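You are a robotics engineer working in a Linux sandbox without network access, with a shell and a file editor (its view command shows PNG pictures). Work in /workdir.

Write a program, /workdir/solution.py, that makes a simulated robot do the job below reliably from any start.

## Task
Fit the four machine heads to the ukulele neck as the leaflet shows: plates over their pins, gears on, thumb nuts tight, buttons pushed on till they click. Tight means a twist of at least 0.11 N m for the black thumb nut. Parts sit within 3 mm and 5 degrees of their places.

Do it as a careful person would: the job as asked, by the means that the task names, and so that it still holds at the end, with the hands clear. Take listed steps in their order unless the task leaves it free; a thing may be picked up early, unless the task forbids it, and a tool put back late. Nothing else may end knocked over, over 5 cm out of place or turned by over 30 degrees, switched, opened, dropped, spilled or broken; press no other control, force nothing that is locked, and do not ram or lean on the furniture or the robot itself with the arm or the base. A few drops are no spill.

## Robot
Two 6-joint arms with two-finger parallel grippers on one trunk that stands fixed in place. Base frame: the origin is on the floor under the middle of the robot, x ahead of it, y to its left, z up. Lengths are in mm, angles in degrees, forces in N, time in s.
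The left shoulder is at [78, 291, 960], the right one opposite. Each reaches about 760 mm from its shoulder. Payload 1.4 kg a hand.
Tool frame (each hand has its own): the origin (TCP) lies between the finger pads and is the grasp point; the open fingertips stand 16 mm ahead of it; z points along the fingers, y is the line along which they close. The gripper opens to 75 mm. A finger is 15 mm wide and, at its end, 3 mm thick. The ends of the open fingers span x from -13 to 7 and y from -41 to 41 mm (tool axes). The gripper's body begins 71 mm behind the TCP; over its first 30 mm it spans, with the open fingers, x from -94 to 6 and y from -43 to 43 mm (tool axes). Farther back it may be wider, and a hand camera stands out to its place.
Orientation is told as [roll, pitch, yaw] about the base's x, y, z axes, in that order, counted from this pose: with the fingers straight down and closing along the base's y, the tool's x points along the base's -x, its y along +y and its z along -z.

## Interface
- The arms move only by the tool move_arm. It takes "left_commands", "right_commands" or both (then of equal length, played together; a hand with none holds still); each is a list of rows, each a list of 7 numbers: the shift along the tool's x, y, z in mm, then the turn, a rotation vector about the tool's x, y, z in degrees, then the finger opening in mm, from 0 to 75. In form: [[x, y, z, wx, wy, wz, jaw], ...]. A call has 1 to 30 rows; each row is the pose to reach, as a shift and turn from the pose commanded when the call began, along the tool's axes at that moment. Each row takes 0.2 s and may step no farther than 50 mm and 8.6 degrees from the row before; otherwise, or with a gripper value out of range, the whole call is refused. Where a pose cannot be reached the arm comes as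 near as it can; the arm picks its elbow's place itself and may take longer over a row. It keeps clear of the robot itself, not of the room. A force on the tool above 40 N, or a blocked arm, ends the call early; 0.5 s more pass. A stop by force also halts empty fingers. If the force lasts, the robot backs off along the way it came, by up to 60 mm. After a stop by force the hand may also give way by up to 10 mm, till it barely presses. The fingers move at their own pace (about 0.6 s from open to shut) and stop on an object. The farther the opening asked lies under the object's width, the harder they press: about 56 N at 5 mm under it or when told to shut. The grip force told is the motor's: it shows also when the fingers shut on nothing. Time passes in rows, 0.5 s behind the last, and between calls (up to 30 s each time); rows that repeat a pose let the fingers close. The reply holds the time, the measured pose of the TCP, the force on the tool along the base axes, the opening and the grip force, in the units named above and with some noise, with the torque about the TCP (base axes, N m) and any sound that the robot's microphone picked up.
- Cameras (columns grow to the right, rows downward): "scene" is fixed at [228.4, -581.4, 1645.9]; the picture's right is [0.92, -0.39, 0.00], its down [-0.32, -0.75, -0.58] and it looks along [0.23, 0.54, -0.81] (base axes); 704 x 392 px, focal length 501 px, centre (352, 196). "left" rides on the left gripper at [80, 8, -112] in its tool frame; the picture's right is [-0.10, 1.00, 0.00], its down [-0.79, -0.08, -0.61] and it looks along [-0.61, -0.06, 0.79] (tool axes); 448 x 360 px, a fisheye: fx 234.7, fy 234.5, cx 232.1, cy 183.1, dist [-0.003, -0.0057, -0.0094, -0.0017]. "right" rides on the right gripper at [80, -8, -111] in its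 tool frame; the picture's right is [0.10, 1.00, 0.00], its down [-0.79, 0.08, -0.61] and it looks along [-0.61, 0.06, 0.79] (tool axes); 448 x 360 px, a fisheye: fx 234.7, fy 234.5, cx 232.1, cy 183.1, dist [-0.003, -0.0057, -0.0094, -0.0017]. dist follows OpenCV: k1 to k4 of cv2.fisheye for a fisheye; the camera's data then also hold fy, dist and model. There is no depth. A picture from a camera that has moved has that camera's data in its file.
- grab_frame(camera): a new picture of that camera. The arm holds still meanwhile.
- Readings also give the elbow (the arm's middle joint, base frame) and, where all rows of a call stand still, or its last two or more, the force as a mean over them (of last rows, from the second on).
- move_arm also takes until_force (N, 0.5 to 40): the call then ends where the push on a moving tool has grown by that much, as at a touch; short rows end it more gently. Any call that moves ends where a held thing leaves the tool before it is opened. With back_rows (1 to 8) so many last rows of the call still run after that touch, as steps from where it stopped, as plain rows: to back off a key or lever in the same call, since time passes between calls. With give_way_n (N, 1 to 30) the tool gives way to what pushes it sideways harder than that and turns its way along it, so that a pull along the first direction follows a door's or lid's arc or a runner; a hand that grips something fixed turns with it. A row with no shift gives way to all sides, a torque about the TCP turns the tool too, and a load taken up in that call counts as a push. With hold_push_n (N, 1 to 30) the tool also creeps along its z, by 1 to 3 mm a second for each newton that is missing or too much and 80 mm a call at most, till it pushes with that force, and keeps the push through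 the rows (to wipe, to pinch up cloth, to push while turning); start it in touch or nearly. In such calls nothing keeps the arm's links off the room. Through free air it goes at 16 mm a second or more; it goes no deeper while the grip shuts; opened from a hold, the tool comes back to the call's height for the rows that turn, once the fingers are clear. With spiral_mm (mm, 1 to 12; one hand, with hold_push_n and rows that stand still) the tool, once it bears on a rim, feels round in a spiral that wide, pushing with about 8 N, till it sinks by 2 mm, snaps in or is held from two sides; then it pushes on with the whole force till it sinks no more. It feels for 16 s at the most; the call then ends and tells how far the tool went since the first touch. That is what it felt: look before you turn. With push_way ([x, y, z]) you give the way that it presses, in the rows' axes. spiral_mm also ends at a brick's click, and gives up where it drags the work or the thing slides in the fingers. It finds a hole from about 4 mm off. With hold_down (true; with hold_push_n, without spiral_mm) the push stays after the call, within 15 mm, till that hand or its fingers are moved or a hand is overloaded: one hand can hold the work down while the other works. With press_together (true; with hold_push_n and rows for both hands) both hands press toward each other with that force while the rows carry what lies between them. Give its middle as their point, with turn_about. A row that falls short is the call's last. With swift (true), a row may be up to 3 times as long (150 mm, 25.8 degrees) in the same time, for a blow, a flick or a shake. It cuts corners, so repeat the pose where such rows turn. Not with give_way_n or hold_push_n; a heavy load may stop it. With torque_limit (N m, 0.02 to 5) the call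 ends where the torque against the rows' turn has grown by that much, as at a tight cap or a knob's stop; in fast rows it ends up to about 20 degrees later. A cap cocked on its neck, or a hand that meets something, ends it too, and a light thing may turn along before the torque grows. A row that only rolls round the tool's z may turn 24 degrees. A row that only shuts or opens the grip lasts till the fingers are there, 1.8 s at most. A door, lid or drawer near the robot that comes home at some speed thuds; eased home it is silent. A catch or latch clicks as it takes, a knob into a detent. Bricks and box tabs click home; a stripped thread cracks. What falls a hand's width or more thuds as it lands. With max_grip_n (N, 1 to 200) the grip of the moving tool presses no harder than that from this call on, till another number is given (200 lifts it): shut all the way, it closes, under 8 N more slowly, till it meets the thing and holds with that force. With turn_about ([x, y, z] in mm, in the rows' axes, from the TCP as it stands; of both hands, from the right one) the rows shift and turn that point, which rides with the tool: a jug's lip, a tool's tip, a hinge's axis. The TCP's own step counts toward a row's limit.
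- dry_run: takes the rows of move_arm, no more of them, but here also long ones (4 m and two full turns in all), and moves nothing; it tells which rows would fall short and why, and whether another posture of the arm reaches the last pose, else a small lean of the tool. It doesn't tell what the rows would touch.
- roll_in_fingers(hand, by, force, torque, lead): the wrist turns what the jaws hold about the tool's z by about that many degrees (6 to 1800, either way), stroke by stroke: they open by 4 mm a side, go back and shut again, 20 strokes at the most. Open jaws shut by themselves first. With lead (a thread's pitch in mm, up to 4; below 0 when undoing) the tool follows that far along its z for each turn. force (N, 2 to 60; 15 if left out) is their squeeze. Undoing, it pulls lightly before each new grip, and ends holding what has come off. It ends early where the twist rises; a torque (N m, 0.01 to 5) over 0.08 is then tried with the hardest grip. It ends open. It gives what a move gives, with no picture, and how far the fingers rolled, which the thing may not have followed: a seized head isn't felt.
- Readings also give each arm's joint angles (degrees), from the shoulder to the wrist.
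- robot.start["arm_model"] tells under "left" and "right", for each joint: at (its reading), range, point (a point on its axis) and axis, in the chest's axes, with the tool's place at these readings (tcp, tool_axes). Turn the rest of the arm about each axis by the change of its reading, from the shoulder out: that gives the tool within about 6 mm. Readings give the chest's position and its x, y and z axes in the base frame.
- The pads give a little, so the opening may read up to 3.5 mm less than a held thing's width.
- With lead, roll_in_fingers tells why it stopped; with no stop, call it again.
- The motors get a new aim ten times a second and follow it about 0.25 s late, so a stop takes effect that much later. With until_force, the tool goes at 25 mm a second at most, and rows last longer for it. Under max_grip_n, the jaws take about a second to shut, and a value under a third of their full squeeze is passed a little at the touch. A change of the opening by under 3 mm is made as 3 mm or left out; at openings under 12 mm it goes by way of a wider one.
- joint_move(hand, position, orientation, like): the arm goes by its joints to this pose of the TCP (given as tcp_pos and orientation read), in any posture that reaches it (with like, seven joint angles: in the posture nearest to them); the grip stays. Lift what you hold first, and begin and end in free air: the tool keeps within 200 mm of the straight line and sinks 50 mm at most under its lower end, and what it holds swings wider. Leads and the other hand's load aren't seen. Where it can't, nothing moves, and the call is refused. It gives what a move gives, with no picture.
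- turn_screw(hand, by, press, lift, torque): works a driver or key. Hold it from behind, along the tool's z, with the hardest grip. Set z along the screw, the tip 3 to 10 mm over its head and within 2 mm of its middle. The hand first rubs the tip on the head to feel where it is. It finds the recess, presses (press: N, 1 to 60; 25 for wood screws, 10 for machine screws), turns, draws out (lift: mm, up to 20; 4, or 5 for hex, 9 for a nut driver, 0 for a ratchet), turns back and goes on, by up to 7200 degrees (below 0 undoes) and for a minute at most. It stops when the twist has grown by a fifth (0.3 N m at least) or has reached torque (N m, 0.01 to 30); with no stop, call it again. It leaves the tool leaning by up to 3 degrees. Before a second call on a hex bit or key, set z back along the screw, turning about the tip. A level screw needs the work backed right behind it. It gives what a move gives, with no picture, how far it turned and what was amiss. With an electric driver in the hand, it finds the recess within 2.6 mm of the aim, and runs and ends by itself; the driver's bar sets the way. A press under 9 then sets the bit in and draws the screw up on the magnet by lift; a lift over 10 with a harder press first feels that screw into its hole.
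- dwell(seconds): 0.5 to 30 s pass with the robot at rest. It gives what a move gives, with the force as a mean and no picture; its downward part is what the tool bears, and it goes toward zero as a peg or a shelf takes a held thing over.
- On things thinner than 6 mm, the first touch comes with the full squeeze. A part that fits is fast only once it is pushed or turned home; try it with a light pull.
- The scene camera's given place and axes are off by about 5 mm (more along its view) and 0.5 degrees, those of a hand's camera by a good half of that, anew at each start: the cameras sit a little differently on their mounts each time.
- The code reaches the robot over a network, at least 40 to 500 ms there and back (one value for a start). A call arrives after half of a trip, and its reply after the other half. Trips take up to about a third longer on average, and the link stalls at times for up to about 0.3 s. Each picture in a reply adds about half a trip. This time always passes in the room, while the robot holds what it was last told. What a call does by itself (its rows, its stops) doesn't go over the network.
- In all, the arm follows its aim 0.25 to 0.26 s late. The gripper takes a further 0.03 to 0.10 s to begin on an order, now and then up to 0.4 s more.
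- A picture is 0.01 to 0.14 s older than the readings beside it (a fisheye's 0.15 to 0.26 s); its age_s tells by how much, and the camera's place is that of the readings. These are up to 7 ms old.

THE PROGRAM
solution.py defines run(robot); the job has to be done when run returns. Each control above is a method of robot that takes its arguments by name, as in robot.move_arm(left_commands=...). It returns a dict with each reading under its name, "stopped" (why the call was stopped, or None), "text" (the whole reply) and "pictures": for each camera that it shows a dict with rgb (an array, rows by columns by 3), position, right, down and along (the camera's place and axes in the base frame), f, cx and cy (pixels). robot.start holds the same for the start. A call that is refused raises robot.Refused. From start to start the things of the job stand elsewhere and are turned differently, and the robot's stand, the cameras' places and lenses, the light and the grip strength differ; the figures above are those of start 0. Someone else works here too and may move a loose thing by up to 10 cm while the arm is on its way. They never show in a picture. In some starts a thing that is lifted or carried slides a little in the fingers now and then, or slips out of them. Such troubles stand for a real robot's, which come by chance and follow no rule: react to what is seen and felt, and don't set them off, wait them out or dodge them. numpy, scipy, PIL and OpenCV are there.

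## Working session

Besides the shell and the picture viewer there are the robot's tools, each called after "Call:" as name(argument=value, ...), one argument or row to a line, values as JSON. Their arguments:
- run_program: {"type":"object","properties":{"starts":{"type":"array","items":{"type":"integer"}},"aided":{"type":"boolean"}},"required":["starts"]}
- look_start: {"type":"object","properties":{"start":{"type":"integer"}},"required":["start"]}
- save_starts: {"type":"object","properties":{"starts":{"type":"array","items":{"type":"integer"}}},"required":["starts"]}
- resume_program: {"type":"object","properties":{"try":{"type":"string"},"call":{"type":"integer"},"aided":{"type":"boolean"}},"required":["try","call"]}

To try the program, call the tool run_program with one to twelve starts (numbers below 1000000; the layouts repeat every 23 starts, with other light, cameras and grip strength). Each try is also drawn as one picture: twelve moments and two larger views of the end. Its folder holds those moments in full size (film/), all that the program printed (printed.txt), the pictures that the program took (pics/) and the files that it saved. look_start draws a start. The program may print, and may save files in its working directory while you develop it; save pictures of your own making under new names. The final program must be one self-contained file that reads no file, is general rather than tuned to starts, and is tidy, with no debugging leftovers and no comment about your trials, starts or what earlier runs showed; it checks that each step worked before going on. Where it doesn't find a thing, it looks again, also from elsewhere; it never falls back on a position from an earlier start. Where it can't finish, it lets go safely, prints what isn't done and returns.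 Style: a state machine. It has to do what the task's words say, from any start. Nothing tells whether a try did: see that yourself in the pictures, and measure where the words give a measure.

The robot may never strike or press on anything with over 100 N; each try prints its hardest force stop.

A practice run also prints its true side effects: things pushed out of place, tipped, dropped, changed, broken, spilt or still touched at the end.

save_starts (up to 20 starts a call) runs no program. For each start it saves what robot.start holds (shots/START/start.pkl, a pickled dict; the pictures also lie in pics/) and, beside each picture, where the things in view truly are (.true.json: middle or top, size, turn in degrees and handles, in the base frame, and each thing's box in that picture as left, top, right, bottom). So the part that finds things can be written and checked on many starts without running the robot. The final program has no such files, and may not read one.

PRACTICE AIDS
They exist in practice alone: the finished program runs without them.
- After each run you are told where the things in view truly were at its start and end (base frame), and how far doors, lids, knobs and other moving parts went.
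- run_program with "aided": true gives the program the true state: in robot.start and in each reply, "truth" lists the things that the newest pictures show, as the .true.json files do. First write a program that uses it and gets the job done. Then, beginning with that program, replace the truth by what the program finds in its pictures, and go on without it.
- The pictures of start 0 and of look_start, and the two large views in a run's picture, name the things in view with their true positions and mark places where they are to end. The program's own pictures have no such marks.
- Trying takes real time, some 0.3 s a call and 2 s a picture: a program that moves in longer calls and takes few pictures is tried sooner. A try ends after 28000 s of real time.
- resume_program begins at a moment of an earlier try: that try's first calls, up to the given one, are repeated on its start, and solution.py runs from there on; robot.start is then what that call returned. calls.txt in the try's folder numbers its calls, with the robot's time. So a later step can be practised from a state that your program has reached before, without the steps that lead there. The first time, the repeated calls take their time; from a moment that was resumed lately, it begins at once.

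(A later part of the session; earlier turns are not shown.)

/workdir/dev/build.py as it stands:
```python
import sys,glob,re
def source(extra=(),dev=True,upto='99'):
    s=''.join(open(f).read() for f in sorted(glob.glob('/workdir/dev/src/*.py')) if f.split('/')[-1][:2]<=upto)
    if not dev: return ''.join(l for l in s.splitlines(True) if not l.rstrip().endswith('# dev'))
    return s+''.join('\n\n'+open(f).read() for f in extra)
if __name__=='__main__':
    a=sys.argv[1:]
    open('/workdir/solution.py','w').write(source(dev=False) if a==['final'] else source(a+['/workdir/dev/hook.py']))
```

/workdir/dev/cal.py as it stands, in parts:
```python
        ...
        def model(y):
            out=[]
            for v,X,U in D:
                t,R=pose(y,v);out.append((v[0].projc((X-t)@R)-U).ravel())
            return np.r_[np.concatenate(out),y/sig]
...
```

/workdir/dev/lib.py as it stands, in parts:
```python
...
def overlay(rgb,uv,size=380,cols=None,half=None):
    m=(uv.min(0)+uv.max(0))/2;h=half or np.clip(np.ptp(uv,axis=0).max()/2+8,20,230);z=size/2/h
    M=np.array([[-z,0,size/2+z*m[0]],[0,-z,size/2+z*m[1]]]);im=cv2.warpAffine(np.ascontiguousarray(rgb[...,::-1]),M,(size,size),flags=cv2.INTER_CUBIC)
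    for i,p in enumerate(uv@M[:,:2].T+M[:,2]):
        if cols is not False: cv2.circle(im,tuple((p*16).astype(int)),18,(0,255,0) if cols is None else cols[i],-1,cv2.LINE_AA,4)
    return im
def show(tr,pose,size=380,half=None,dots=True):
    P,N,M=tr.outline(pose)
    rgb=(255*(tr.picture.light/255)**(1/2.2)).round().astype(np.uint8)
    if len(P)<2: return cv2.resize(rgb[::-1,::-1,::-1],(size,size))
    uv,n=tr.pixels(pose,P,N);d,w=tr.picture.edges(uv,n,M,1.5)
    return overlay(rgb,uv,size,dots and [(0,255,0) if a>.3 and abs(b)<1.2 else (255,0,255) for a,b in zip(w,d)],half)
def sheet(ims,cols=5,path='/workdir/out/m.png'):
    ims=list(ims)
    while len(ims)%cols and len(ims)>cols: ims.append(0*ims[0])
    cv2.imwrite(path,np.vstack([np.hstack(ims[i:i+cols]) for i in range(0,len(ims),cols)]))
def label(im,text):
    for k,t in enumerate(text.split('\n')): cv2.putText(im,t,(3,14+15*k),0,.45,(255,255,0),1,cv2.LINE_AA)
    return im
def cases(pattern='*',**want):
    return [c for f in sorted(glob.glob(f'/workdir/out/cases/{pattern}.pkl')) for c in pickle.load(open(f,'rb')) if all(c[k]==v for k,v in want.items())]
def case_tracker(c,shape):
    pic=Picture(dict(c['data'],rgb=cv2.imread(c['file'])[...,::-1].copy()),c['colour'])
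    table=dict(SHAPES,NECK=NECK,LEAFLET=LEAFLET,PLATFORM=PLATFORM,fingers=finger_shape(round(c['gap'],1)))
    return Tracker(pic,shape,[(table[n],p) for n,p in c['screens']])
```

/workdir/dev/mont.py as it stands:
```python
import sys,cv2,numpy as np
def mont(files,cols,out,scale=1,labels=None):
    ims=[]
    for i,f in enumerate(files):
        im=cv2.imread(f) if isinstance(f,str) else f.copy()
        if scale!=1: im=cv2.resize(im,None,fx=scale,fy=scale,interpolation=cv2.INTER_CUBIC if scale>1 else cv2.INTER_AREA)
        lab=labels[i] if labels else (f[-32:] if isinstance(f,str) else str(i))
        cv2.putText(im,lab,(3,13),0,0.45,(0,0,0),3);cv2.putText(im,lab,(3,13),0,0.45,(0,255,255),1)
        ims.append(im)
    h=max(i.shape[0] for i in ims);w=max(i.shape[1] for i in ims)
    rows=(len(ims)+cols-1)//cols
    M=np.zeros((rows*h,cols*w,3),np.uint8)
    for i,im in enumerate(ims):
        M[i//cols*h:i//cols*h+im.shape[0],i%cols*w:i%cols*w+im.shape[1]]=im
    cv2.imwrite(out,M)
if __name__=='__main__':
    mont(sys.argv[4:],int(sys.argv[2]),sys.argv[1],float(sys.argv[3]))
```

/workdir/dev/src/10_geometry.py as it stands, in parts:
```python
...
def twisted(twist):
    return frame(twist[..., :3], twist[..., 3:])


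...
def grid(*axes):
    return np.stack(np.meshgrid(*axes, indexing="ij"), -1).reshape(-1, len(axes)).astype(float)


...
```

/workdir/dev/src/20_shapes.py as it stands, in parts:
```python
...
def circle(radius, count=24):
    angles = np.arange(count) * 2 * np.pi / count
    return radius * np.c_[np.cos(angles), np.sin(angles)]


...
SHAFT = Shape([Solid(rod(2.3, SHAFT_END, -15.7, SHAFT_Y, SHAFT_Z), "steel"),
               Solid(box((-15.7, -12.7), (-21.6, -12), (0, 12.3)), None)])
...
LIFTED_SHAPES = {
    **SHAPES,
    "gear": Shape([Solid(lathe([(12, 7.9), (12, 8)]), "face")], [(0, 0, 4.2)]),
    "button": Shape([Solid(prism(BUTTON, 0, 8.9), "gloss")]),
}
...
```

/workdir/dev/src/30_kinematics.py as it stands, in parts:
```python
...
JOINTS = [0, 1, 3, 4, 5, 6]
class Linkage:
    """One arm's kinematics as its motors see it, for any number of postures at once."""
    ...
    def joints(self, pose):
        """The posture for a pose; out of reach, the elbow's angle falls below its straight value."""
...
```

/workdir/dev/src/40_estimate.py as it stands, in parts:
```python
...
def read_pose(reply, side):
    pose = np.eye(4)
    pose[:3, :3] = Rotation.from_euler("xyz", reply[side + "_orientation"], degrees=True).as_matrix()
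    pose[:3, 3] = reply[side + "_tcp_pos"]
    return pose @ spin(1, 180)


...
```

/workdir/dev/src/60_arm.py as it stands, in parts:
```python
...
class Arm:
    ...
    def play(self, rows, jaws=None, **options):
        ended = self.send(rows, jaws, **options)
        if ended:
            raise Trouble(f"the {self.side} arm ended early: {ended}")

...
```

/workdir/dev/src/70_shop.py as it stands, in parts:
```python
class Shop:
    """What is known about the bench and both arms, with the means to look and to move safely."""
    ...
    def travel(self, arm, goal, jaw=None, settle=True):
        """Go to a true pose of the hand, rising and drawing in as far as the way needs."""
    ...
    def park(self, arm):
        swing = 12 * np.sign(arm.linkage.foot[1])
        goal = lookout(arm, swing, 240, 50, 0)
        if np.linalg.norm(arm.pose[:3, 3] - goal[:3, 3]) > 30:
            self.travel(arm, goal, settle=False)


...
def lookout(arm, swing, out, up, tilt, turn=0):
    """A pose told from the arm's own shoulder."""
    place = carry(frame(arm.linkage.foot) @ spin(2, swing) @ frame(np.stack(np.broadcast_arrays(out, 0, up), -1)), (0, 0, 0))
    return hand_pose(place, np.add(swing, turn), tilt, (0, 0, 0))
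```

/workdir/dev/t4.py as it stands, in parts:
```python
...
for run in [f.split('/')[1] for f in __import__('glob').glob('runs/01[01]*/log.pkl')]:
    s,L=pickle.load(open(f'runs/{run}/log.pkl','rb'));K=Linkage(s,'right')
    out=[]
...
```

```bash
cd /workdir; awk '/^\[632/{f=1} f' runs/021_start0/notes.txt | grep -v "see neck\|STATE\|touch\|confirm\|see plate\|SHAFT\|pick off\|line up\|see button ok" | sed 's/  */ /g; s/ t=[0-9]*//' | cut -c1-100 | head -48; cat > dev/pics.py <<'E'
"python3 dev/pics.py RUN half call ... -> crops round the fingertips"
from lib import *
d=glob.glob(f'/workdir/runs/{sys.argv[1]}*')[0];h=int(sys.argv[2]);start,log=pickle.load(open(d+'/log.pkl','rb'))
files=sorted((f for f in glob.glob(d+'/pics/*.png') if '/000_' not in f),key=lambda f:int(f.split('/')[-1].split('_')[0]))
calls=[n for n,l in enumerate(log,1) if l[0]=='grab_frame'];ims=[]
for a in sys.argv[3:]:
    k=min(range(len(calls)),key=lambda i:abs(calls[i]-int(a)));im=cv2.imread(files[k])[...,::-1]
    ims.append(label(overlay(im,np.array([[232,168.]]),300 if h<150 else 375,False,h),str(calls[k])))
sheet(ims,5 if h<150 else 4)
E
python3 dev/pics.py 021_start0 60 512 526 536 541 545 558 566 632 638 647
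```

```text
[633] BUTTON -6.3 1.5 [-2.38 0.06 0.7 -0.24 -0.64 0.1 ] [-2.5 -0.8 -0.8]
[634] BUTTON -2 2 [-1.78 0.84 0.71 0.06 0.16 0.05] [-3. 0.4 0.2]
[635] PUSH 13 [-0.31 0.64 0.99 0.08 -0.07 0.34] snap None
[638] see button* ok sup 1.00 n 64 sur 1.4 [-1.36 -1.52 1.14 -0.1 4.55 2.35]
[638] AFTER button [-1.22 -1.42 1.03 -0.09 4.53 2.35]
[638] PLAN button 1 [472.2 -33.72 796.46] right 0.0 15.0 True 6.2 [473.08 -32.31 791. ] -0.13
[644] gap 25.9 51.7
[647] see button* ok sup 0.98 n 42 sur 1.0 [-1.26 -0.12 0.17 0.24 7.14 0.32]
[651] see button* ok sup 1.00 n 47 sur 0.8 [-1.17 0.05 0.31 -0.03 5.74 0.61]
[653] see button* ok sup 0.96 n 49 sur 0.9 [-1.43 0.16 0.33 0.95 5.48 -0.17]
[656] BUTTON -6.3 1.5 [-3.03 -1.94 0.42 -0.39 -0.37 -0.12] [-1.2 -1.3 0.5]
[657] BUTTON -2 2 [-2.34 -2.94 0.9 -0.56 0.08 -0.31] [-2.3 -0.5 -0.7]
[658] PUSH 13 [-2.3 -2.97 0.85 -0.65 -0.02 -0.37] None None
[659] PUSH 18 [-2.07 -3.06 0.97 -0.65 -0.13 -0.38] None None
[660] PUSH 24 [-2.1 -2.59 1.23 -0.48 -0.13 -0.25] None None
[661] BUTTON -5.1 -2.5 [-3.61 0.26 1.11 -0.27 -0.08 0.18] [ 2.9 -0.5 0.2]
[664] AFTER button [-0.11 -0.21 -0.09 -0.04 0.7 0.06]
[664] PLAN button 2 [465.32 74.28 744.14] right 0.0 45.0 False 24.04 [327. -15. 739.69] 60.0
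[671] gap 25.7 54.9
[675] set down at 0.44 [-0.2 -0.5 2.6]
[677] PLAN button 2 [325.11 -16.19 744.42] left 180.0 35.0 True 9.07 [604.47 72.59 791.91] -176.67
[686] gap 25.9 56.2
[690] see button* ok sup 0.73 n 51 sur 1.7 [ 1.65 -0.13 1.91 2.94 6.53 3.39]
[690] TROUBLE the part has shifted too far in the fingers
[692] TROUBLE the left arm ended early: row 1 steps farther than a row can; nothing moved
[695] see button* ok sup 0.98 n 52 sur 1.7 [ 1.09 -0.2 -0.44 -3.04 -9.85 -3.04]
[696] set down at 0.45 [-0.2 -0.1 3.1]
[698] PLAN button 2 [429.39 53.63 744.22] left 180.0 35.0 True 9.09 [604.45 72.43 791.7 ] -176.68
[705] gap 25.9 56.5
[712] BUTTON -6.3 1.5 [ 5.68 -0.07 -8.62 -0.73 -2.45 -0.71] [-0.9 0.6 -0.4]
[713] BUTTON -14.3 0 [-13.22 0.13 0.18 0. -0.08 -0.12] [-0.6 1.4 0.1]
[715] SEEK [ 4.35 0.73 -8.16 -0.58 -2.67 -0.81]
[716] BUTTON -6.3 1.5 [ 5.42 -0.97 -8.21 -0.75 -2.55 -0.5 ] [-0.8 1.7 -0.4]
[717] BUTTON -14.3 0 [-14.39 0.9 1.23 0.07 0.02 -0.07] [-0.7 0. -0.1]
[719] SEEK [ 6.57 -0.81 -12.93 -0.76 -3.18 -0.87]
[720] BUTTON -6.3 1.5 [ 5.51 -0.05 -8.12 -0.6 -2.36 -0.61] [-0.7 0.2 -0.2]
[721] BUTTON -14.3 0 [-13.96 -0.18 -1.13 -0.02 -0.08 -0. ] [-2.3 -0.5 -0.2]
[722] BUTTON -14.3 0 [-15.13 1.02 1.5 0.05 0.21 -0.07] [ 0. -0.1 0. ]
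[724] BUTTON -6.3 1.5 [ 4.31 -1.05 -7.46 -0.73 -2.32 -0.39] [-0.1 0.1 -0.1]
[725] BUTTON -14.3 0 [-14.1 1.4 -0.78 -0.09 0.04 -0.13] [-1.6 0.4 0.5]
[727] SEEK [ 5.23 0.09 -8.78 -0.68 -2.94 -0.71]
[728] BUTTON -6.3 1.5 [ 4.41 -0.23 -7.15 -0.6 -2.44 -0.48] [ 0.4 0.6 -0.2]
[729] BUTTON -14.3 0 [-13.47 -0.39 -0.87 -0.1 -0.17 -0.01] [-1.5 0.9 0. ]
[731] SEEK [ 6.56 -0.69 -13.34 -0.69 -3.17 -0.89]
[732] BUTTON -6.3 1.5 [ 3.86 -0.35 -7.38 -0.6 -2.25 -0.58] [ 0. -0.4 0. ]
[733] BUTTON -14.3 0 [-12.93 0.32 -0.68 -0.11 -0.18 -0.1 ] [-0.8 -0.1 0.3]
[734] BUTTON -14.3 0 [-13.43 0.07 -1.9 -0.03 -0.18 -0.16] [0.6 0.1 0.3]
[736] BUTTON -6.3 1.5 [ 4.68 0.22 -6.55 -0.61 -2.3 -0.57] [-1.6 0.9 -0.6]
```

View /workdir/out/m.png

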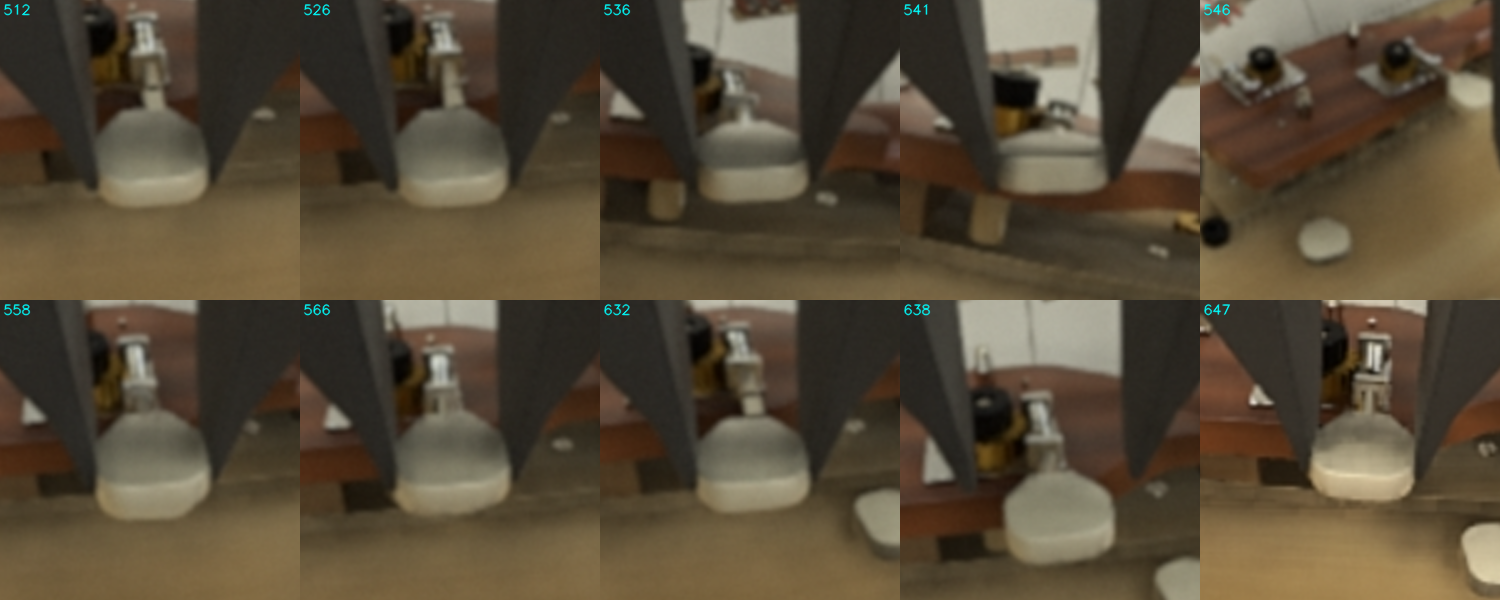

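```bash
cd /workdir; cat dev/x_servo.py | head -50; for r in 010_start16 012_start16 013_start16 014_start16 017_start3 018_start16; do echo "== $r"; tail -n 12 runs/$r/solution.py | cut -c1-160 | head -0; grep -n "^def run" -A3 runs/$r/solution.py | head -5 | cut -c1-140; done
```

```text
def run(robot):
    a=Arm(robot,'right'); L=Arm(robot,'left'); log=[]
    L.go([280,400,980],toolR(0,0))
    def goq(qs,tag):
        rows=[]
        for q in qs:
            p,R=a.k.fk(q); rows.append([*map(float,a.cR.T@(p-a.cp)),*map(float,rotvec(a.cR.T@R)),40.])
        a.last=robot.move_arm(right_commands=rows); a.cp,a.cR=p,R
        log.append((tag,np.array(qs),{k:v for k,v in a.last.items() if k.startswith('right') or k in('t','stopped')}))
    rng=np.random.default_rng(1)
    for P,R in (([420,-60,880],toolR(10,20)),([330,-200,860],toolR(40,0))):
        a.go(P,R,hold=1); q0,_=a.k.ik(a.cp,a.cR,a.q())
        for d in np.r_[np.arange(0,1.21,.1),np.arange(1.1,-1.21,-.1),np.arange(-1.1,0.8,.1)]: goq([q0+d],'ramp')
        for rep in range(3):
          for amp,n in ((1.,6),(1.,12),(.7,8),(.5,8)):
            goq([q0+rng.uniform(-1,1,6)],'off')
            goq([q0+amp*(1-i/n)*(-1)**i for i in range(n)]+[q0],('dith',amp,n))
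        for i in range(25): goq([q0+rng.uniform(-1.1,1.1,6)]*(1+i%2),'rand')
        for i in range(3):
            goq([q0+.9],'rand'); 
            for k in range(3): goq([q0+.9]*3,'wait')
            goq([q0-.9],'rand'); 
            for k in range(3): goq([q0-.9]*3,'wait')
    pickle.dump((robot.start,log),open('log.pkl','wb'))
    print(a.last['text'])
== 010_start16
106:def run(robot):
107-    a=Arm(robot,'right'); L=Arm(robot,'left'); log=[]
108-    L.go([280,400,980],toolR(0,0))
109-    def goq(qs,tag):
== 012_start16
1161:def run(robot):
1162-    shop=Shop(robot); survey(shop)
1163-    note('neck',shop.neck.pose[:3,3],yaw_of(shop.neck.pose),'leaflet',shop.leaflet.pose[:3,3],yaw_of(shop.leaflet.pose))
1164-    arm=min(shop.arms,key=lambda arm: np.linalg.norm(arm.linkage.foot - shop.neck.pose[:3, 3]))
--
== 013_start16
1257:def run(robot):
1258-    shop=Shop(robot); survey(shop)
1259-    arm=min(shop.arms,key=lambda arm: np.linalg.norm(arm.linkage.foot - shop.neck.pose[:3, 3]))
1260-    shop.park(shop.other(arm));H=shop.heights
--
== 014_start16
1257:def run(robot):
1258-    shop=Shop(robot); find_neck(shop)
1259-    arm=min(shop.arms,key=lambda arm: np.linalg.norm(arm.linkage.foot - shop.neck.pose[:3, 3]))
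1260-    shop.park(shop.other(arm));calibrate(shop,arm,(260,320,400),190,3);calibrate(shop,arm,(180,220),95,2)
--
== 017_start3
1581:def run(robot):
1582-    shop=Shop(robot);rng=np.random.default_rng(0);D=[]
1583-    def wob(arm,q,size):
1584-        turn=carry(spin(2,q[0]),(1.0,.9,.5));S=arm.linkage.jacobian(q,TIP)
--
== 018_start16
1624:def run(robot):
1625-    shop=Shop(robot);survey(shop);stock(shop)
1626-    for seat in (0,1,2):
1627-        arm,part,home=fetch(shop,'plate',seat)
--
```

```bash
cd /workdir; cat > dev/t6.py <<'E'
from lib import *
start,log=pickle.load(open('runs/010_start16/log.pkl','rb'))
L=Linkage(start,'right')
print(list(log[0][2].keys()))
Q=np.array([l[1][-1] for l in log]);R=np.array([L.joints(read_pose(l[2],'right')) for l in log]);J=np.array([np.array(l[2]['right_joint angles'])[JOINTS] for l in log])
T=np.array([l[2]['t'] for l in log])
print('noise vs joint readings',(R-J).std(0))
for i in list(range(0,56,2)): print(log[i][0],f'{T[i]:.1f}',round(Q[i,0]-Q[0,0],2),Q[i]-J[i],R[i]-R[0])
E
python3 dev/t6.py
```

```text
Traceback (most recent call last):
  File "/workdir/dev/t6.py", line 2, in <module>
    start,log=pickle.load(open('runs/010_start16/log.pkl','rb'))
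                          ~~~~^^^^^^^^^^^^^^^^^^^^^^^^^^^^^^^^^
FileNotFoundError: [Errno 2] No such file or directory: 'runs/010_start16/log.pkl'
```

```bash
cd /workdir; cat dev/x_dith.py | head -30; cat > dev/x_ramp.py <<'E'
def run(robot):
    shop=Shop(robot);D=[]
    for arm,tilt,out in((shop.arms[1],15,450),(shop.arms[0],35,380)):
        way=-np.sign(arm.linkage.foot[1])
        shop.travel(arm,lookout(arm,way*15,out-120,10,tilt,way*10),40)
        q0=arm.aimed_joints
        for d in np.r_[np.arange(0,1.51,.15),np.arange(1.35,-1.51,-.15),np.arange(-1.35,1.1,.15)]:
            arm.play([q0+d]);D.append(('ramp',arm.side,q0+d,arm.linkage.joints(arm.model.read),arm.reply['t']))
        for k in range(6):
            for w in(-1,1):
                arm.play([q0+2*w]*2+[q0+w,q0+.5*w,q0+.2*w,q0]);D.append((f'from{w}',arm.side,q0,arm.linkage.joints(arm.model.read),arm.reply['t']))
                arm.play([q0]*2);D.append((f'wait{w}',arm.side,q0,arm.linkage.joints(arm.model.read),arm.reply['t']))
        shop.park(arm)
    import pickle;pickle.dump(D,open('D.pkl','wb'))
E
python3 dev/build.py dev/x_ramp.py
```

```text
def run(robot):
    shop=Shop(robot);rng=np.random.default_rng(0);D=[]
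    def wob(arm,q,size):
        turn=carry(spin(2,q[0]),(1.0,.9,.5));S=arm.linkage.jacobian(q,TIP)
        return size*np.linalg.solve(S.T@S+.01*np.eye(6),S.T@np.r_[0,0,0,turn])
    DB=np.array([.3,.6,.5,.5,.35,.45]);SG=np.array([-1,1,-1,1,-1,-1])
    des={'w8':lambda a,q:[wob(a,q,.9)*(1-k/8)*(-1)**k for k in range(8)],
     'w16':lambda a,q:[wob(a,q,.9)*(1-.85*k/16)*(-1)**k for k in range(16)],
     'u12':lambda a,q:[a.ROCKING*(1-.8*k/12)*(-1)**k for k in range(12)],
     'geo16':lambda a,q:[wob(a,q,1.)*.88**k*(-1)**k for k in range(16)],
     'slow':lambda a,q:[SG*DB*(1.7-1.1*k/9)*(-1)**k for k in range(9) for _ in range(2)],
     'same':lambda a,q:[DB*(2.2-1.6*k/14)*(-1)**k for k in range(14)],
     'big':lambda a,q:[SG*DB*np.array([1,1,1.3,1.5,1.5,1.3])*(2.2-1.7*k/18)*(-1)**k for k in range(18)]}
    for arm in shop.arms[::-1]:
      way=-np.sign(arm.linkage.foot[1]);shop.park(shop.other(arm))
      for out,tilt,turn in ((440,10,-30),(540,28,-25)):
        G=lookout(arm,way*25,out,-70,tilt,way*turn);arm.move([arm.linkage.joints(raised(G,40))],20,settle=True)
        for rep in range(2):
          for name,f in des.items():
            P=frame(rng.uniform(-15,15,3))@G;bias=0
            for k,dz in enumerate((12,0,0,-8)):
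                q=arm.linkage.joints(raised(P,dz));a=q+bias
                arm.play(arm.between([a],5)[:9]+[a+d for d in f(arm,q)]+[a]) if k else (arm.move([a]),arm.play([a+d for d in f(arm,q)]+[a]))
                got=arm.linkage.joints(arm.model.read);bias=a-got
                D.append((arm.side,out,name,k,bias,carry(arm.model.read,TIP)-carry(raised(P,dz),TIP)))
    _pickle.dump(D,open('D.pkl','wb'))
```

Call:
run_program(
  starts=[0,5],
  aided=true,
)

```text
start 0: the program crashed; ended at 61 s after 50 calls; force stops 0; side effects: none; picture: runs/022_start0/film.png
truly, at the start (base frame, mm): machine head middle [460.0, -7.0, 746.0], turned -80.0 degrees; brass gear middle [596.0, -118.0, 744.0], turned 20.0 degrees; machine head middle [416.0, -94.0, 746.0], turned -85.0 degrees; brass gear middle [430.0, 139.0, 744.0], turned 40.0 degrees; machine head middle [391.0, -170.0, 746.0], turned -99.0 degrees; brass gear middle [319.0, 33.0, 744.0], turned -169.0 degrees; machine head middle [460.0, -239.0, 746.0], turned -95.0 degrees; brass gear middle [682.0, 237.0, 744.0], turned 16.0 degrees; tuning button middle [480.0, 186.0, 744.0], turned -77.0 degrees; black thumb nut middle [612.0, 193.0, 745.0], turned -126.0 degrees; tuning button middle [373.0, 116.0, 744.0], turned -91.0 degrees; black thumb nut middle [574.0, 133.0, 745.0], turned -55.0 degrees; tuning button middle [473.0, 68.0, 744.0], turned -105.0 degrees; black thumb nut middle [515.0, 114.0, 745.0], turned -21.0 degrees; tuning button middle [377.0, 37.0, 744.0], turned -64.0 degrees; lamp jewel middle [402.0, 280.0, 751.0], turned -90.0 degrees
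truly, at the end (base frame, mm): machine head middle [460.0, -7.0, 746.0], turned -80.0 degrees; brass gear middle [596.0, -118.0, 744.0], turned 20.0 degrees; machine head middle [416.0, -94.0, 746.0], turned -85.0 degrees; brass gear middle [430.0, 139.0, 744.0], turned 40.0 degrees; machine head middle [391.0, -170.0, 746.0], turned -99.0 degrees; brass gear middle [319.0, 33.0, 744.0], turned -169.0 degrees; machine head middle [460.0, -239.0, 746.0], turned -95.0 degrees; brass gear middle [682.0, 237.0, 744.0], turned 16.0 degrees; tuning button middle [480.0, 186.0, 744.0], turned -77.0 degrees; black thumb nut middle [612.0, 193.0, 745.0], turned -126.0 degrees; tuning button middle [373.0, 116.0, 744.0], turned -91.0 degrees; black thumb nut middle [574.0, 133.0, 745.0], turned -55.0 degrees; tuning button middle [473.0, 68.0, 744.0], turned -105.0 degrees; black thumb nut middle [515.0, 114.0, 745.0], turned -21.0 degrees; tuning button middle [377.0, 37.0, 744.0], turned -64.0 degrees; lamp jewel middle [402.0, 280.0, 751.0], turned -90.0 degrees
cpu 0
Traceback (most recent call last):
  File "solution.py", line 2138, in run
    try: _run(_Rec(robot))
         ~~~~^^^^^^^^^^^^^
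  File "solution.py", line 2107, in run
    arm.play([q0+2*w]*2+[q0+w,q0+.5*w,q0+.2*w,q0]);D.append((f'from{w}',arm.side,q0,arm.linkage.joints(arm.model.read),arm.reply['t']))
    ~~~~~~~~^^^^^^^^^^^^^^^^^^^^^^^^^^^^^^^^^^^^^^
  File "solution.py", line 816, in play
    raise Trouble(f"the {self.side} arm ended early: {ended}")
<run_path>.Trouble: the right arm ended early: row 1 steps farther than a row can; nothing moved

start 5: the program crashed; ended at 63 s after 50 calls; force stops 0; side effects: none; picture: runs/022_start5/film.png
truly, at the start (base frame, mm): machine head middle [402.0, -129.0, 746.0], turned -80.0 degrees; brass gear middle [442.0, 82.0, 744.0], turned 167.0 degrees; machine head middle [412.0, -198.0, 746.0], turned -98.0 degrees; brass gear middle [542.0, 181.0, 744.0], turned 44.0 degrees; machine head middle [470.0, -276.0, 746.0], turned -74.0 degrees; brass gear middle [323.0, -77.0, 744.0], turned -177.0 degrees; machine head middle [362.0, -348.0, 746.0], turned -106.0 degrees; brass gear middle [345.0, -219.0, 744.0], turned 4.0 degrees; black thumb nut middle [558.0, 242.0, 745.0], turned -59.0 degrees; tuning button middle [411.0, 130.0, 744.0], turned -89.0 degrees; black thumb nut middle [469.0, 130.0, 745.0], turned 45.0 degrees; tuning button middle [443.0, 16.0, 744.0], turned -102.0 degrees; tuning button middle [342.0, 9.0, 744.0], turned -117.0 degrees; black thumb nut middle [608.0, 138.0, 745.0], turned 107.0 degrees; tuning button middle [407.0, -53.0, 744.0], turned -89.0 degrees; fuse cap middle [402.0, 288.0, 749.0], turned -90.0 degrees
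truly, at the end (base frame, mm): machine head middle [402.0, -129.0, 746.0], turned -80.0 degrees; brass gear middle [442.0, 82.0, 744.0], turned 167.0 degrees; machine head middle [412.0, -198.0, 746.0], turned -98.0 degrees; brass gear middle [542.0, 181.0, 744.0], turned 44.0 degrees; machine head middle [470.0, -276.0, 746.0], turned -74.0 degrees; brass gear middle [323.0, -77.0, 744.0], turned -177.0 degrees; machine head middle [362.0, -348.0, 746.0], turned -106.0 degrees; brass gear middle [345.0, -219.0, 744.0], turned 4.0 degrees; black thumb nut middle [558.0, 242.0, 745.0], turned -59.0 degrees; tuning button middle [411.0, 130.0, 744.0], turned -89.0 degrees; black thumb nut middle [469.0, 130.0, 745.0], turned 45.0 degrees; tuning button middle [443.0, 16.0, 744.0], turned -102.0 degrees; tuning button middle [342.0, 9.0, 744.0], turned -117.0 degrees; black thumb nut middle [608.0, 138.0, 745.0], turned 107.0 degrees; tuning button middle [407.0, -53.0, 744.0], turned -89.0 degrees; fuse cap middle [402.0, 288.0, 749.0], turned -90.0 degrees
cpu 0
Traceback (most recent call last):
  File "solution.py", line 2138, in run
    try: _run(_Rec(robot))
         ~~~~^^^^^^^^^^^^^
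  File "solution.py", line 2107, in run
    arm.play([q0+2*w]*2+[q0+w,q0+.5*w,q0+.2*w,q0]);D.append((f'from{w}',arm.side,q0,arm.linkage.joints(arm.model.read),arm.reply['t']))
    ~~~~~~~~^^^^^^^^^^^^^^^^^^^^^^^^^^^^^^^^^^^^^^
  File "solution.py", line 816, in play
    raise Trouble(f"the {self.side} arm ended early: {ended}")
<run_path>.Trouble: the right arm ended early: row 1 steps farther than a row can; nothing moved
```

```bash
cd /workdir; cat > dev/t6.py <<'E'
from lib import *
import matplotlib;matplotlib.use('Agg');import matplotlib.pyplot as plt
fig,ax=plt.subplots(2,6,figsize=(16,6))
for r,run in enumerate(('022_start0','022_start5')):
    start,log=pickle.load(open(f'runs/{run}/log.pkl','rb'));L=Linkage(start,'right');aim=read_pose(start,'right');A=[];R=[]
    for n,k,rep in log:
        if 'refused' in rep: continue
        aim=aim@twisted(np.array(k['right_commands'][-1][:6]));A.append(L.joints(aim));R.append(L.joints(read_pose(rep,'right')))
    A=np.array(A)[1:];R=np.array(R)[1:]
    for j in range(6): ax[r,j].plot(A[:,j]-A[0,j],A[:,j]-R[:,j],'.-');ax[r,j].grid()
plt.tight_layout();plt.savefig('out/m.png',dpi=80)
E
python3 dev/t6.py
```

```text
Traceback (most recent call last):
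  File "/workdir/dev/t6.py", line 2, in <module>
    import matplotlib;matplotlib.use('Agg');import matplotlib.pyplot as plt
    ^^^^^^^^^^^^^^^^^
ModuleNotFoundError: No module named 'matplotlib'
```

View /workdir/out/m.png

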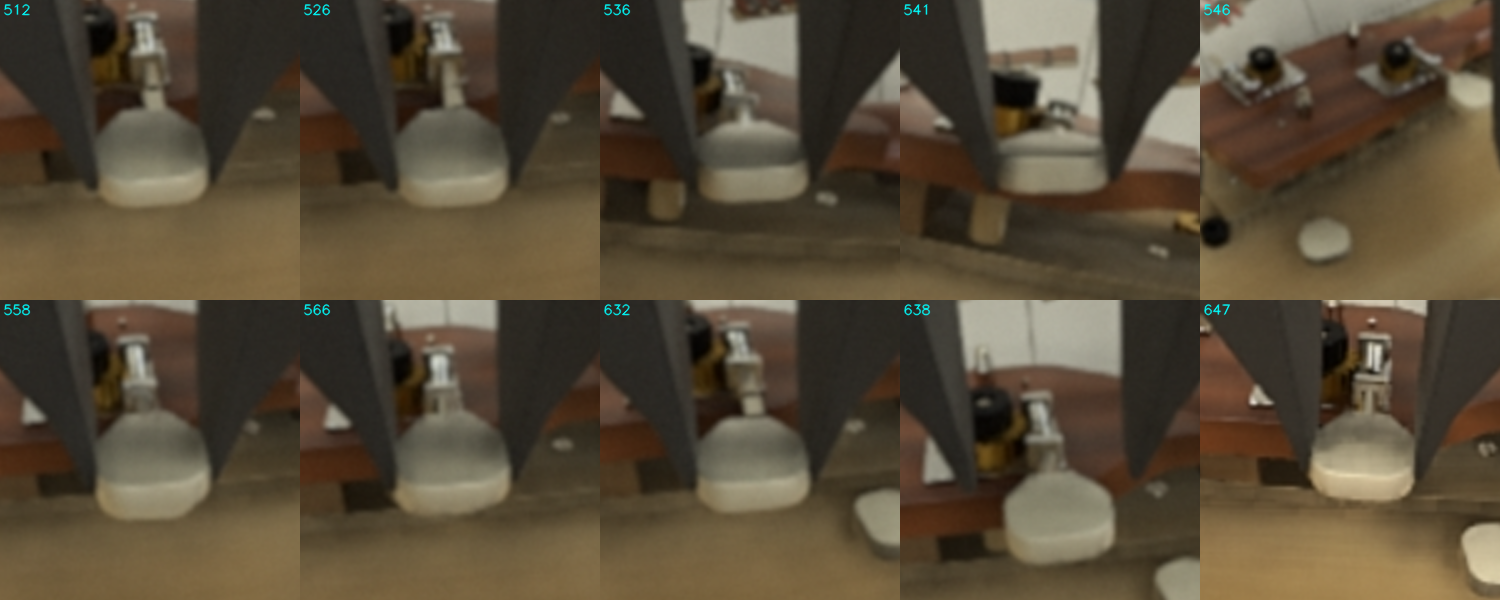

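```bash
cd /workdir; cat >> dev/lib.py <<'E'
def plot(series,size=(250,230),title='',lim=None):
    "series: list of (x,y) arrays"
    im=np.full((size[1],size[0],3),40,np.uint8);X=np.concatenate([np.ravel(s[0]) for s in series]);Y=np.concatenate([np.ravel(s[1]) for s in series])
    lo,hi=(np.array([X.min(),Y.min()]),np.array([X.max(),Y.max()])) if lim is None else map(np.array,lim)
    f=lambda x,y:np.c_[10+(x-lo[0])/(hi[0]-lo[0]+1e-9)*(size[0]-20),size[1]-10-(y-lo[1])/(hi[1]-lo[1]+1e-9)*(size[1]-45)].astype(np.int32)
    cv2.polylines(im,[f(np.array([lo[0],hi[0]]),np.zeros(2)),f(np.zeros(2),np.array([lo[1],hi[1]]))],False,(90,90,90))
    for (x,y),c in zip(series,itertools.cycle([(0,255,0),(0,160,255),(255,200,0),(255,0,255),(255,255,255),(0,0,255)])):
        p=f(np.asarray(x),np.asarray(y));cv2.polylines(im,[p],False,c,1,cv2.LINE_AA)
        for a in p: cv2.circle(im,tuple(map(int,a)),2,c,-1)
    cv2.rectangle(im,(0,0),size,(0,0,0),2)
    return label(im,f'{title}\nx {lo[0]:.1f}..{hi[0]:.1f} y {lo[1]:.2f}..{hi[1]:.2f}')
E
cat > dev/t6.py <<'E'
from lib import *
ims=[]
for r,run in enumerate(('022_start0','022_start5')):
    start,log=pickle.load(open(f'runs/{run}/log.pkl','rb'));L=Linkage(start,'right');aim=read_pose(start,'right');A=[];R=[]
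    for n,k,rep in log:
        if 'refused' in rep: continue
        aim=aim@twisted(np.array(k['right_commands'][-1][:6]));A.append(L.joints(aim));R.append(L.joints(read_pose(rep,'right')))
    A=np.array(A)[1:];R=np.array(R)[1:]
    ims+=[plot([(A[:,j]-A[0,j],A[:,j]-R[:,j])],title=f'J{j}') for j in range(6)]
sheet(ims,6)
E
python3 dev/t6.py
```

```text
(no output)
```

View /workdir/out/m.png

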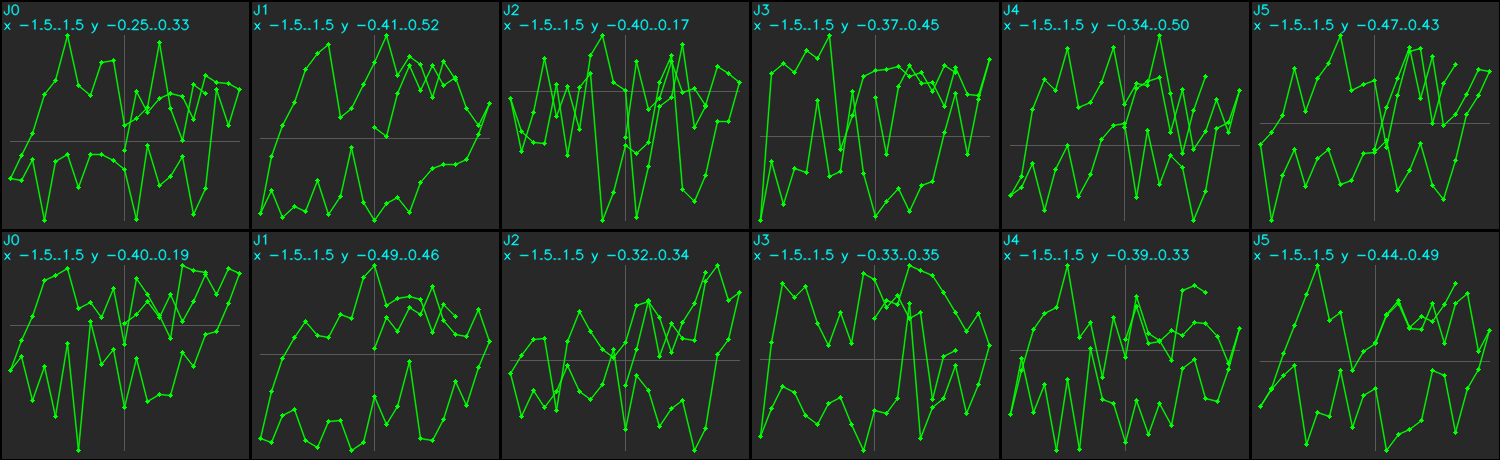

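```bash
cd /workdir; cat > dev/t6.py <<'E'
from lib import *
ims=[]
C=[c for c in cases('021_start0') if c['call'] in(708,710,711,723,735,982,984) and c['kind'] in('button','plate')]
for c in C[:10]:
    sh=SHAFT if c['shaft'] else LIFTED_SHAPES[c['kind']]
    t=case_tracker(c,sh);ims.append(label(show(t,c['pose'],375,half=60),f"{c['call']} {c['kind']} {c['good']} {c['support']:.2f}"))
sheet(ims[:8],4)
E
python3 dev/t6.py; grep -a "^\[70[5-9]\|^\[71[0-2]" runs/021_start0/notes.txt | cut -c1-150
```

```text
[705 t=2249] gap 25.9 56.5
[706 t=2250] STATE bring
[708 t=2255]   see neck ok sup 0.54 n 83 sur 1.1 [ 0.44  0.67 -0.78  0.06 -0.01  0.18]
[708 t=2255]   see button ok sup 0.86 n 50 sur 1.5 [-0.56 -0.15  0.24  0.7  -0.4   0.22]
[708 t=2255] line up True [-0.    1.34 11.62  0.75 -0.53 -0.03] [0.66 0.36 0.44 0.59 0.59 1.27]
[710 t=2260]   see neck ok sup 0.69 n 94 sur 1.4 [-0.78 -0.9  -0.22  0.03  0.01 -0.1 ]
[710 t=2260]   see button ok sup 0.78 n 46 sur 1.8 [-0.3   0.06  0.1  -0.13 -0.46  0.23]
[710 t=2260] line up True [-0.35 -0.55 -1.15 -0.12 -0.57  0.2 ] [0.6  0.33 0.36 0.5  0.5  1.13]
[710 t=2260] STATE push_on
[711 t=2260]   see neck ok sup 0.70 n 93 sur 0.5 [-0.02 -0.02 -0.    0.03 -0.05 -0.02]
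[711 t=2260]   see button ok sup 0.78 n 45 sur 1.1 [-0.14 -0.01  0.04 -0.19 -0.25  0.3 ]
[711 t=2260]   see plate ok sup 0.65 n 31 sur 0.5 [ 0.11 -0.   -0.06  0.01 -0.02  0.03]
[711 t=2260] SHAFT [  23.46   34.4     0.     -0.      0.   -177.73] [-15.58  -0.6   -1.14  -0.31  -0.83   0.5 ]
[712 t=2266] BUTTON -6.3 1.5 [ 5.68 -0.07 -8.62 -0.73 -2.45 -0.71] [-0.9  0.6 -0.4]
```

View /workdir/out/m.png

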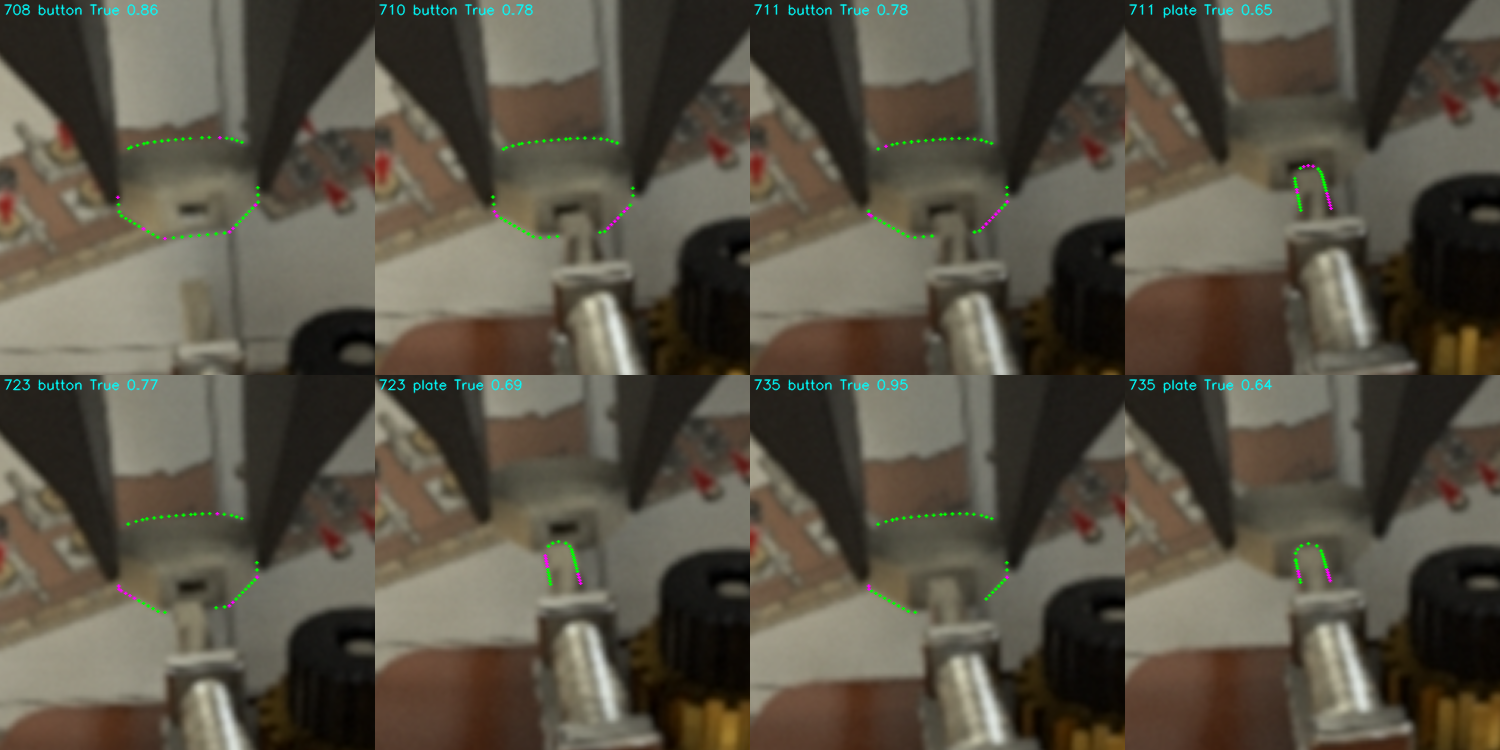

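```bash
cd /workdir; sed -n '228,236p' runs/021_start5/calls.txt | cut -c1-200; python3 - <<'E'
import pickle,numpy as np
s,log=pickle.load(open('/workdir/runs/021_start5/log.pkl','rb'))
for n in (215,217,229,231,232,233,234):
    nm,k,r=log[n-1];print(n,nm,[ (a,len(b)) for a,b in k.items() if 'comm' in a],{a:r[a] for a in r if a.endswith(('tcp_pos','joint angles','_force','orientation')) and 'finger' not in a})
print(log[232][2]['text'][:700]);print(np.round(log[232][1]['right_commands'][:6],1))
E
grep -a "PLAN\|SURVEYED" runs/021_start14/notes.txt | cut -c1-600 | head -4
```

```text
228 765.3 s move_arm
229 767.5 s move_arm
230 771.1 s move_arm
231 773.2 s move_arm
232 776.8 s move_arm
233 778.7 s move_arm
234 780.7 s move_arm
235 784.1 s move_arm
236 790.8 s move_arm
215 move_arm [('right_commands', 13)] {'left_tcp_pos': [305.7, 351.5, 1007.2], 'left_orientation': [0.2, -3.7, 10.6], 'left_force': [-0.5, 0.3, -0.2], 'left_joint angles': [-11.6, 1.9, 0.0, 96.0, 78.4, 90.1, -1.0], 'right_tcp_pos': [522.7, -74.9, 843.5], 'right_orientation': [0.1, -11.7, 93.9], 'right_force': [0.1, 0.8, 0.2], 'right_joint angles': [26.9, 66.0, 0.0, 32.9, 76.6, 79.2, -66.6]}
217 move_arm [('right_commands', 5)] {'left_tcp_pos': [305.7, 351.5, 1007.2], 'left_orientation': [0.2, -3.7, 10.6], 'left_force': [1.0, 0.6, -0.7], 'left_joint angles': [-11.6, 1.9, 0.0, 96.0, 78.4, 90.1, -1.0], 'right_tcp_pos': [522.7, -74.7, 844.5], 'right_orientation': [0.1, -11.7, 93.9], 'right_force': [-0.6, 0.1, -0.4], 'right_joint angles': [26.9, 66.0, 0.0, 32.6, 76.9, 79.2, -66.6]}
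229 move_arm [('right_commands', 5)] {'left_tcp_pos': [305.6, 351.6, 1007.2], 'left_orientation': [0.2, -3.7, 10.6], 'left_force': [0.4, 0.0, -0.2], 'left_joint angles': [-11.6, 1.9, 0.0, 96.0, 78.4, 90.1, -1.0], 'right_tcp_pos': [505.0, -86.7, 829.0], 'right_orientation': [5.8, -6.7, 92.8], 'right_force': [2.2, 1.4, 1.2], 'right_joint angles': [27.4, 72.7, 0.0, 23.4, 86.4, 81.5, -66.0]}
231 move_arm [('right_commands', 5)] {'left_tcp_pos': [305.6, 351.6, 1007.2], 'left_orientation': [0.2, -3.7, 10.6], 'left_force': [-0.4, 0.0, 0.1], 'left_joint angles': [-11.6, 1.9, 0.0, 96.0, 78.4, 90.1, -1.0], 'right_tcp_pos': [505.2, -87.0, 828.6], 'right_orientation': [5.5, -6.4, 92.7], 'right_force': [1.0, 0.2, 0.2], 'right_joint angles': [27.5, 72.2, 0.0, 24.4, 85.8, 81.9, -65.8]}
232 move_arm [('right_commands', 13)] {'left_tcp_pos': [305.6, 351.6, 1007.2], 'left_orientation': [0.2, -3.7, 10.6], 'left_force': [-0.3, 0.2, 0.0], 'left_joint angles': [-11.6, 1.9, 0.0, 96.0, 78.4, 90.1, -1.0], 'right_tcp_pos': [504.5, -88.3, 827.4], 'right_orientation': [6.1, -5.8, 92.6], 'right_force': [-1.0, -0.4, 4.3], 'right_joint angles': [27.5, 74.1, 0.0, 21.1, 88.0, 82.2, -65.6]}
233 move_arm [('right_commands', 30)] {'left_tcp_pos': [305.6, 351.5, 1007.2], 'left_orientation': [0.2, -3.7, 10.6], 'left_force': [-0.2, 0.4, -0.4], 'left_joint angles': [-11.6, 1.9, 0.0, 96.0, 78.4, 90.1, -1.0], 'right_tcp_pos': [483.9, -97.8, 820.2], 'right_orientation': [3.6, -6.8, 92.3], 'right_force': [-0.7, -0.1, 0.2], 'right_joint angles': [27.6, 56.7, 0.0, 56.3, 67.3, 82.4, -64.9]}
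234 move_arm [('right_commands', 5)] {'left_tcp_pos': [305.7, 351.5, 1007.2], 'left_orientation': [0.2, -3.7, 10.6], 'left_force': [0.6, 0.8, -0.4], 'left_joint angles': [-11.6, 1.9, 0.0, 96.0, 78.4, 90.1, -1.0], 'right_tcp_pos': [483.8, -97.7, 820.1], 'right_orientation': [3.6, -6.8, 92.2], 'right_force': [-0.6, 0.4, 0.7], 'right_joint angles': [27.6, 56.7, 0.0, 56.3, 67.3, 82.3, -64.8]}
t: 778.7
left_tcp_pos: [305.6, 351.5, 1007.2]
left_orientation: [0.2, -3.7, 10.6]
left_force: [-0.2, 0.4, -0.4]
left_wrist_torque: [-0.01, 0.02, 0.03]
left_finger_gap: 29.4
left_finger_force: 0.1
left_joint angles: [-11.6, 1.9, 0.0, 96.0, 78.4, 90.1, -1.0]
left_elbow: [88.0, 305.9, 1224.1]
right_tcp_pos: [483.9, -97.8, 820.2]
right_orientation: [3.6, -6.8, 92.3]
right_force: [-0.7, -0.1, 0.2]
right_wrist_torque: [-0.03, -0.01, -0.01]
right_finger_gap: 40.6
right_finger_force: 0.2
right_joint angles: [27.6, 56.7, 0.0, 56.3, 67.3, 82.4, -64.9]
right_elbow: [273.0, -187.9, 1104.9]
right joints allow a turn about the tool's z of: [190.0, -50.0]
chest position: [-0.0, -0.0, 960.0]
chest axes: [[1
[[ 5.  12.7  0.1  0.   0.   0.  41. ]
 [15.6 36.6  3.8  0.  -0.  -0.  41. ]
 [15.3 42.4  4.8  1.1  0.3  5.7 41. ]
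 [14.6 48.3  5.9  2.1  0.5 11.4 41. ]
 [13.7 54.3  7.2  3.3  0.6 17.  41. ]
 [12.4 60.4  8.7  4.4  0.5 22.7 41. ]]
[48 t=142] SURVEYED ('button', 1.0, 274.0, -258.0) ('button', 1.0, 363.0, -229.0) ('button', 1.0, 418.0, -202.0) ('button', 1.0, 421.0, -125.0) ('gear', 0.98, 520.0, -137.0) ('nut', 0.97, 565.0, -215.0) ('nut', 0.95, 476.0, 14.0) ('nut', 0.95, 497.0, -219.0) ('gear', 0.95, 348.0, -118.0) ('gear', 0.92, 191.0, -295.0) ('gear', 0.85, 394.0, -277.0) ('nut', 0.84, 451.0, -76.0) ('plate', 0.8, 214.0, -360.0) ('nut', 0.79, 564.0, -14.0) ('plate', 0.78, 170.0, -436.0) ('plate', 0.77, 103.0, -536.0) ('plate', 0.61, 295.0, -339.0) ('nut', 0.57, 816.0, -101.0) ('button', 0.5, 729.0, -450.0) ('button', 0
[48 t=142] PLAN plate 1 [ 214.34 -359.66  746.15] left 0.0 -30.0 True inf [ 384.43 -354.21  789.81] -46.25
[48 t=142] PLAN plate 1 [ 214.34 -359.66  746.15] left 0.0 -30.0 True inf [ 384.43 -354.21  789.81] -46.25
[48 t=142] PLAN plate 1 [ 214.34 -359.66  746.15] left 0.0 -30.0 True inf [ 384.43 -354.21  789.81] -46.25
```

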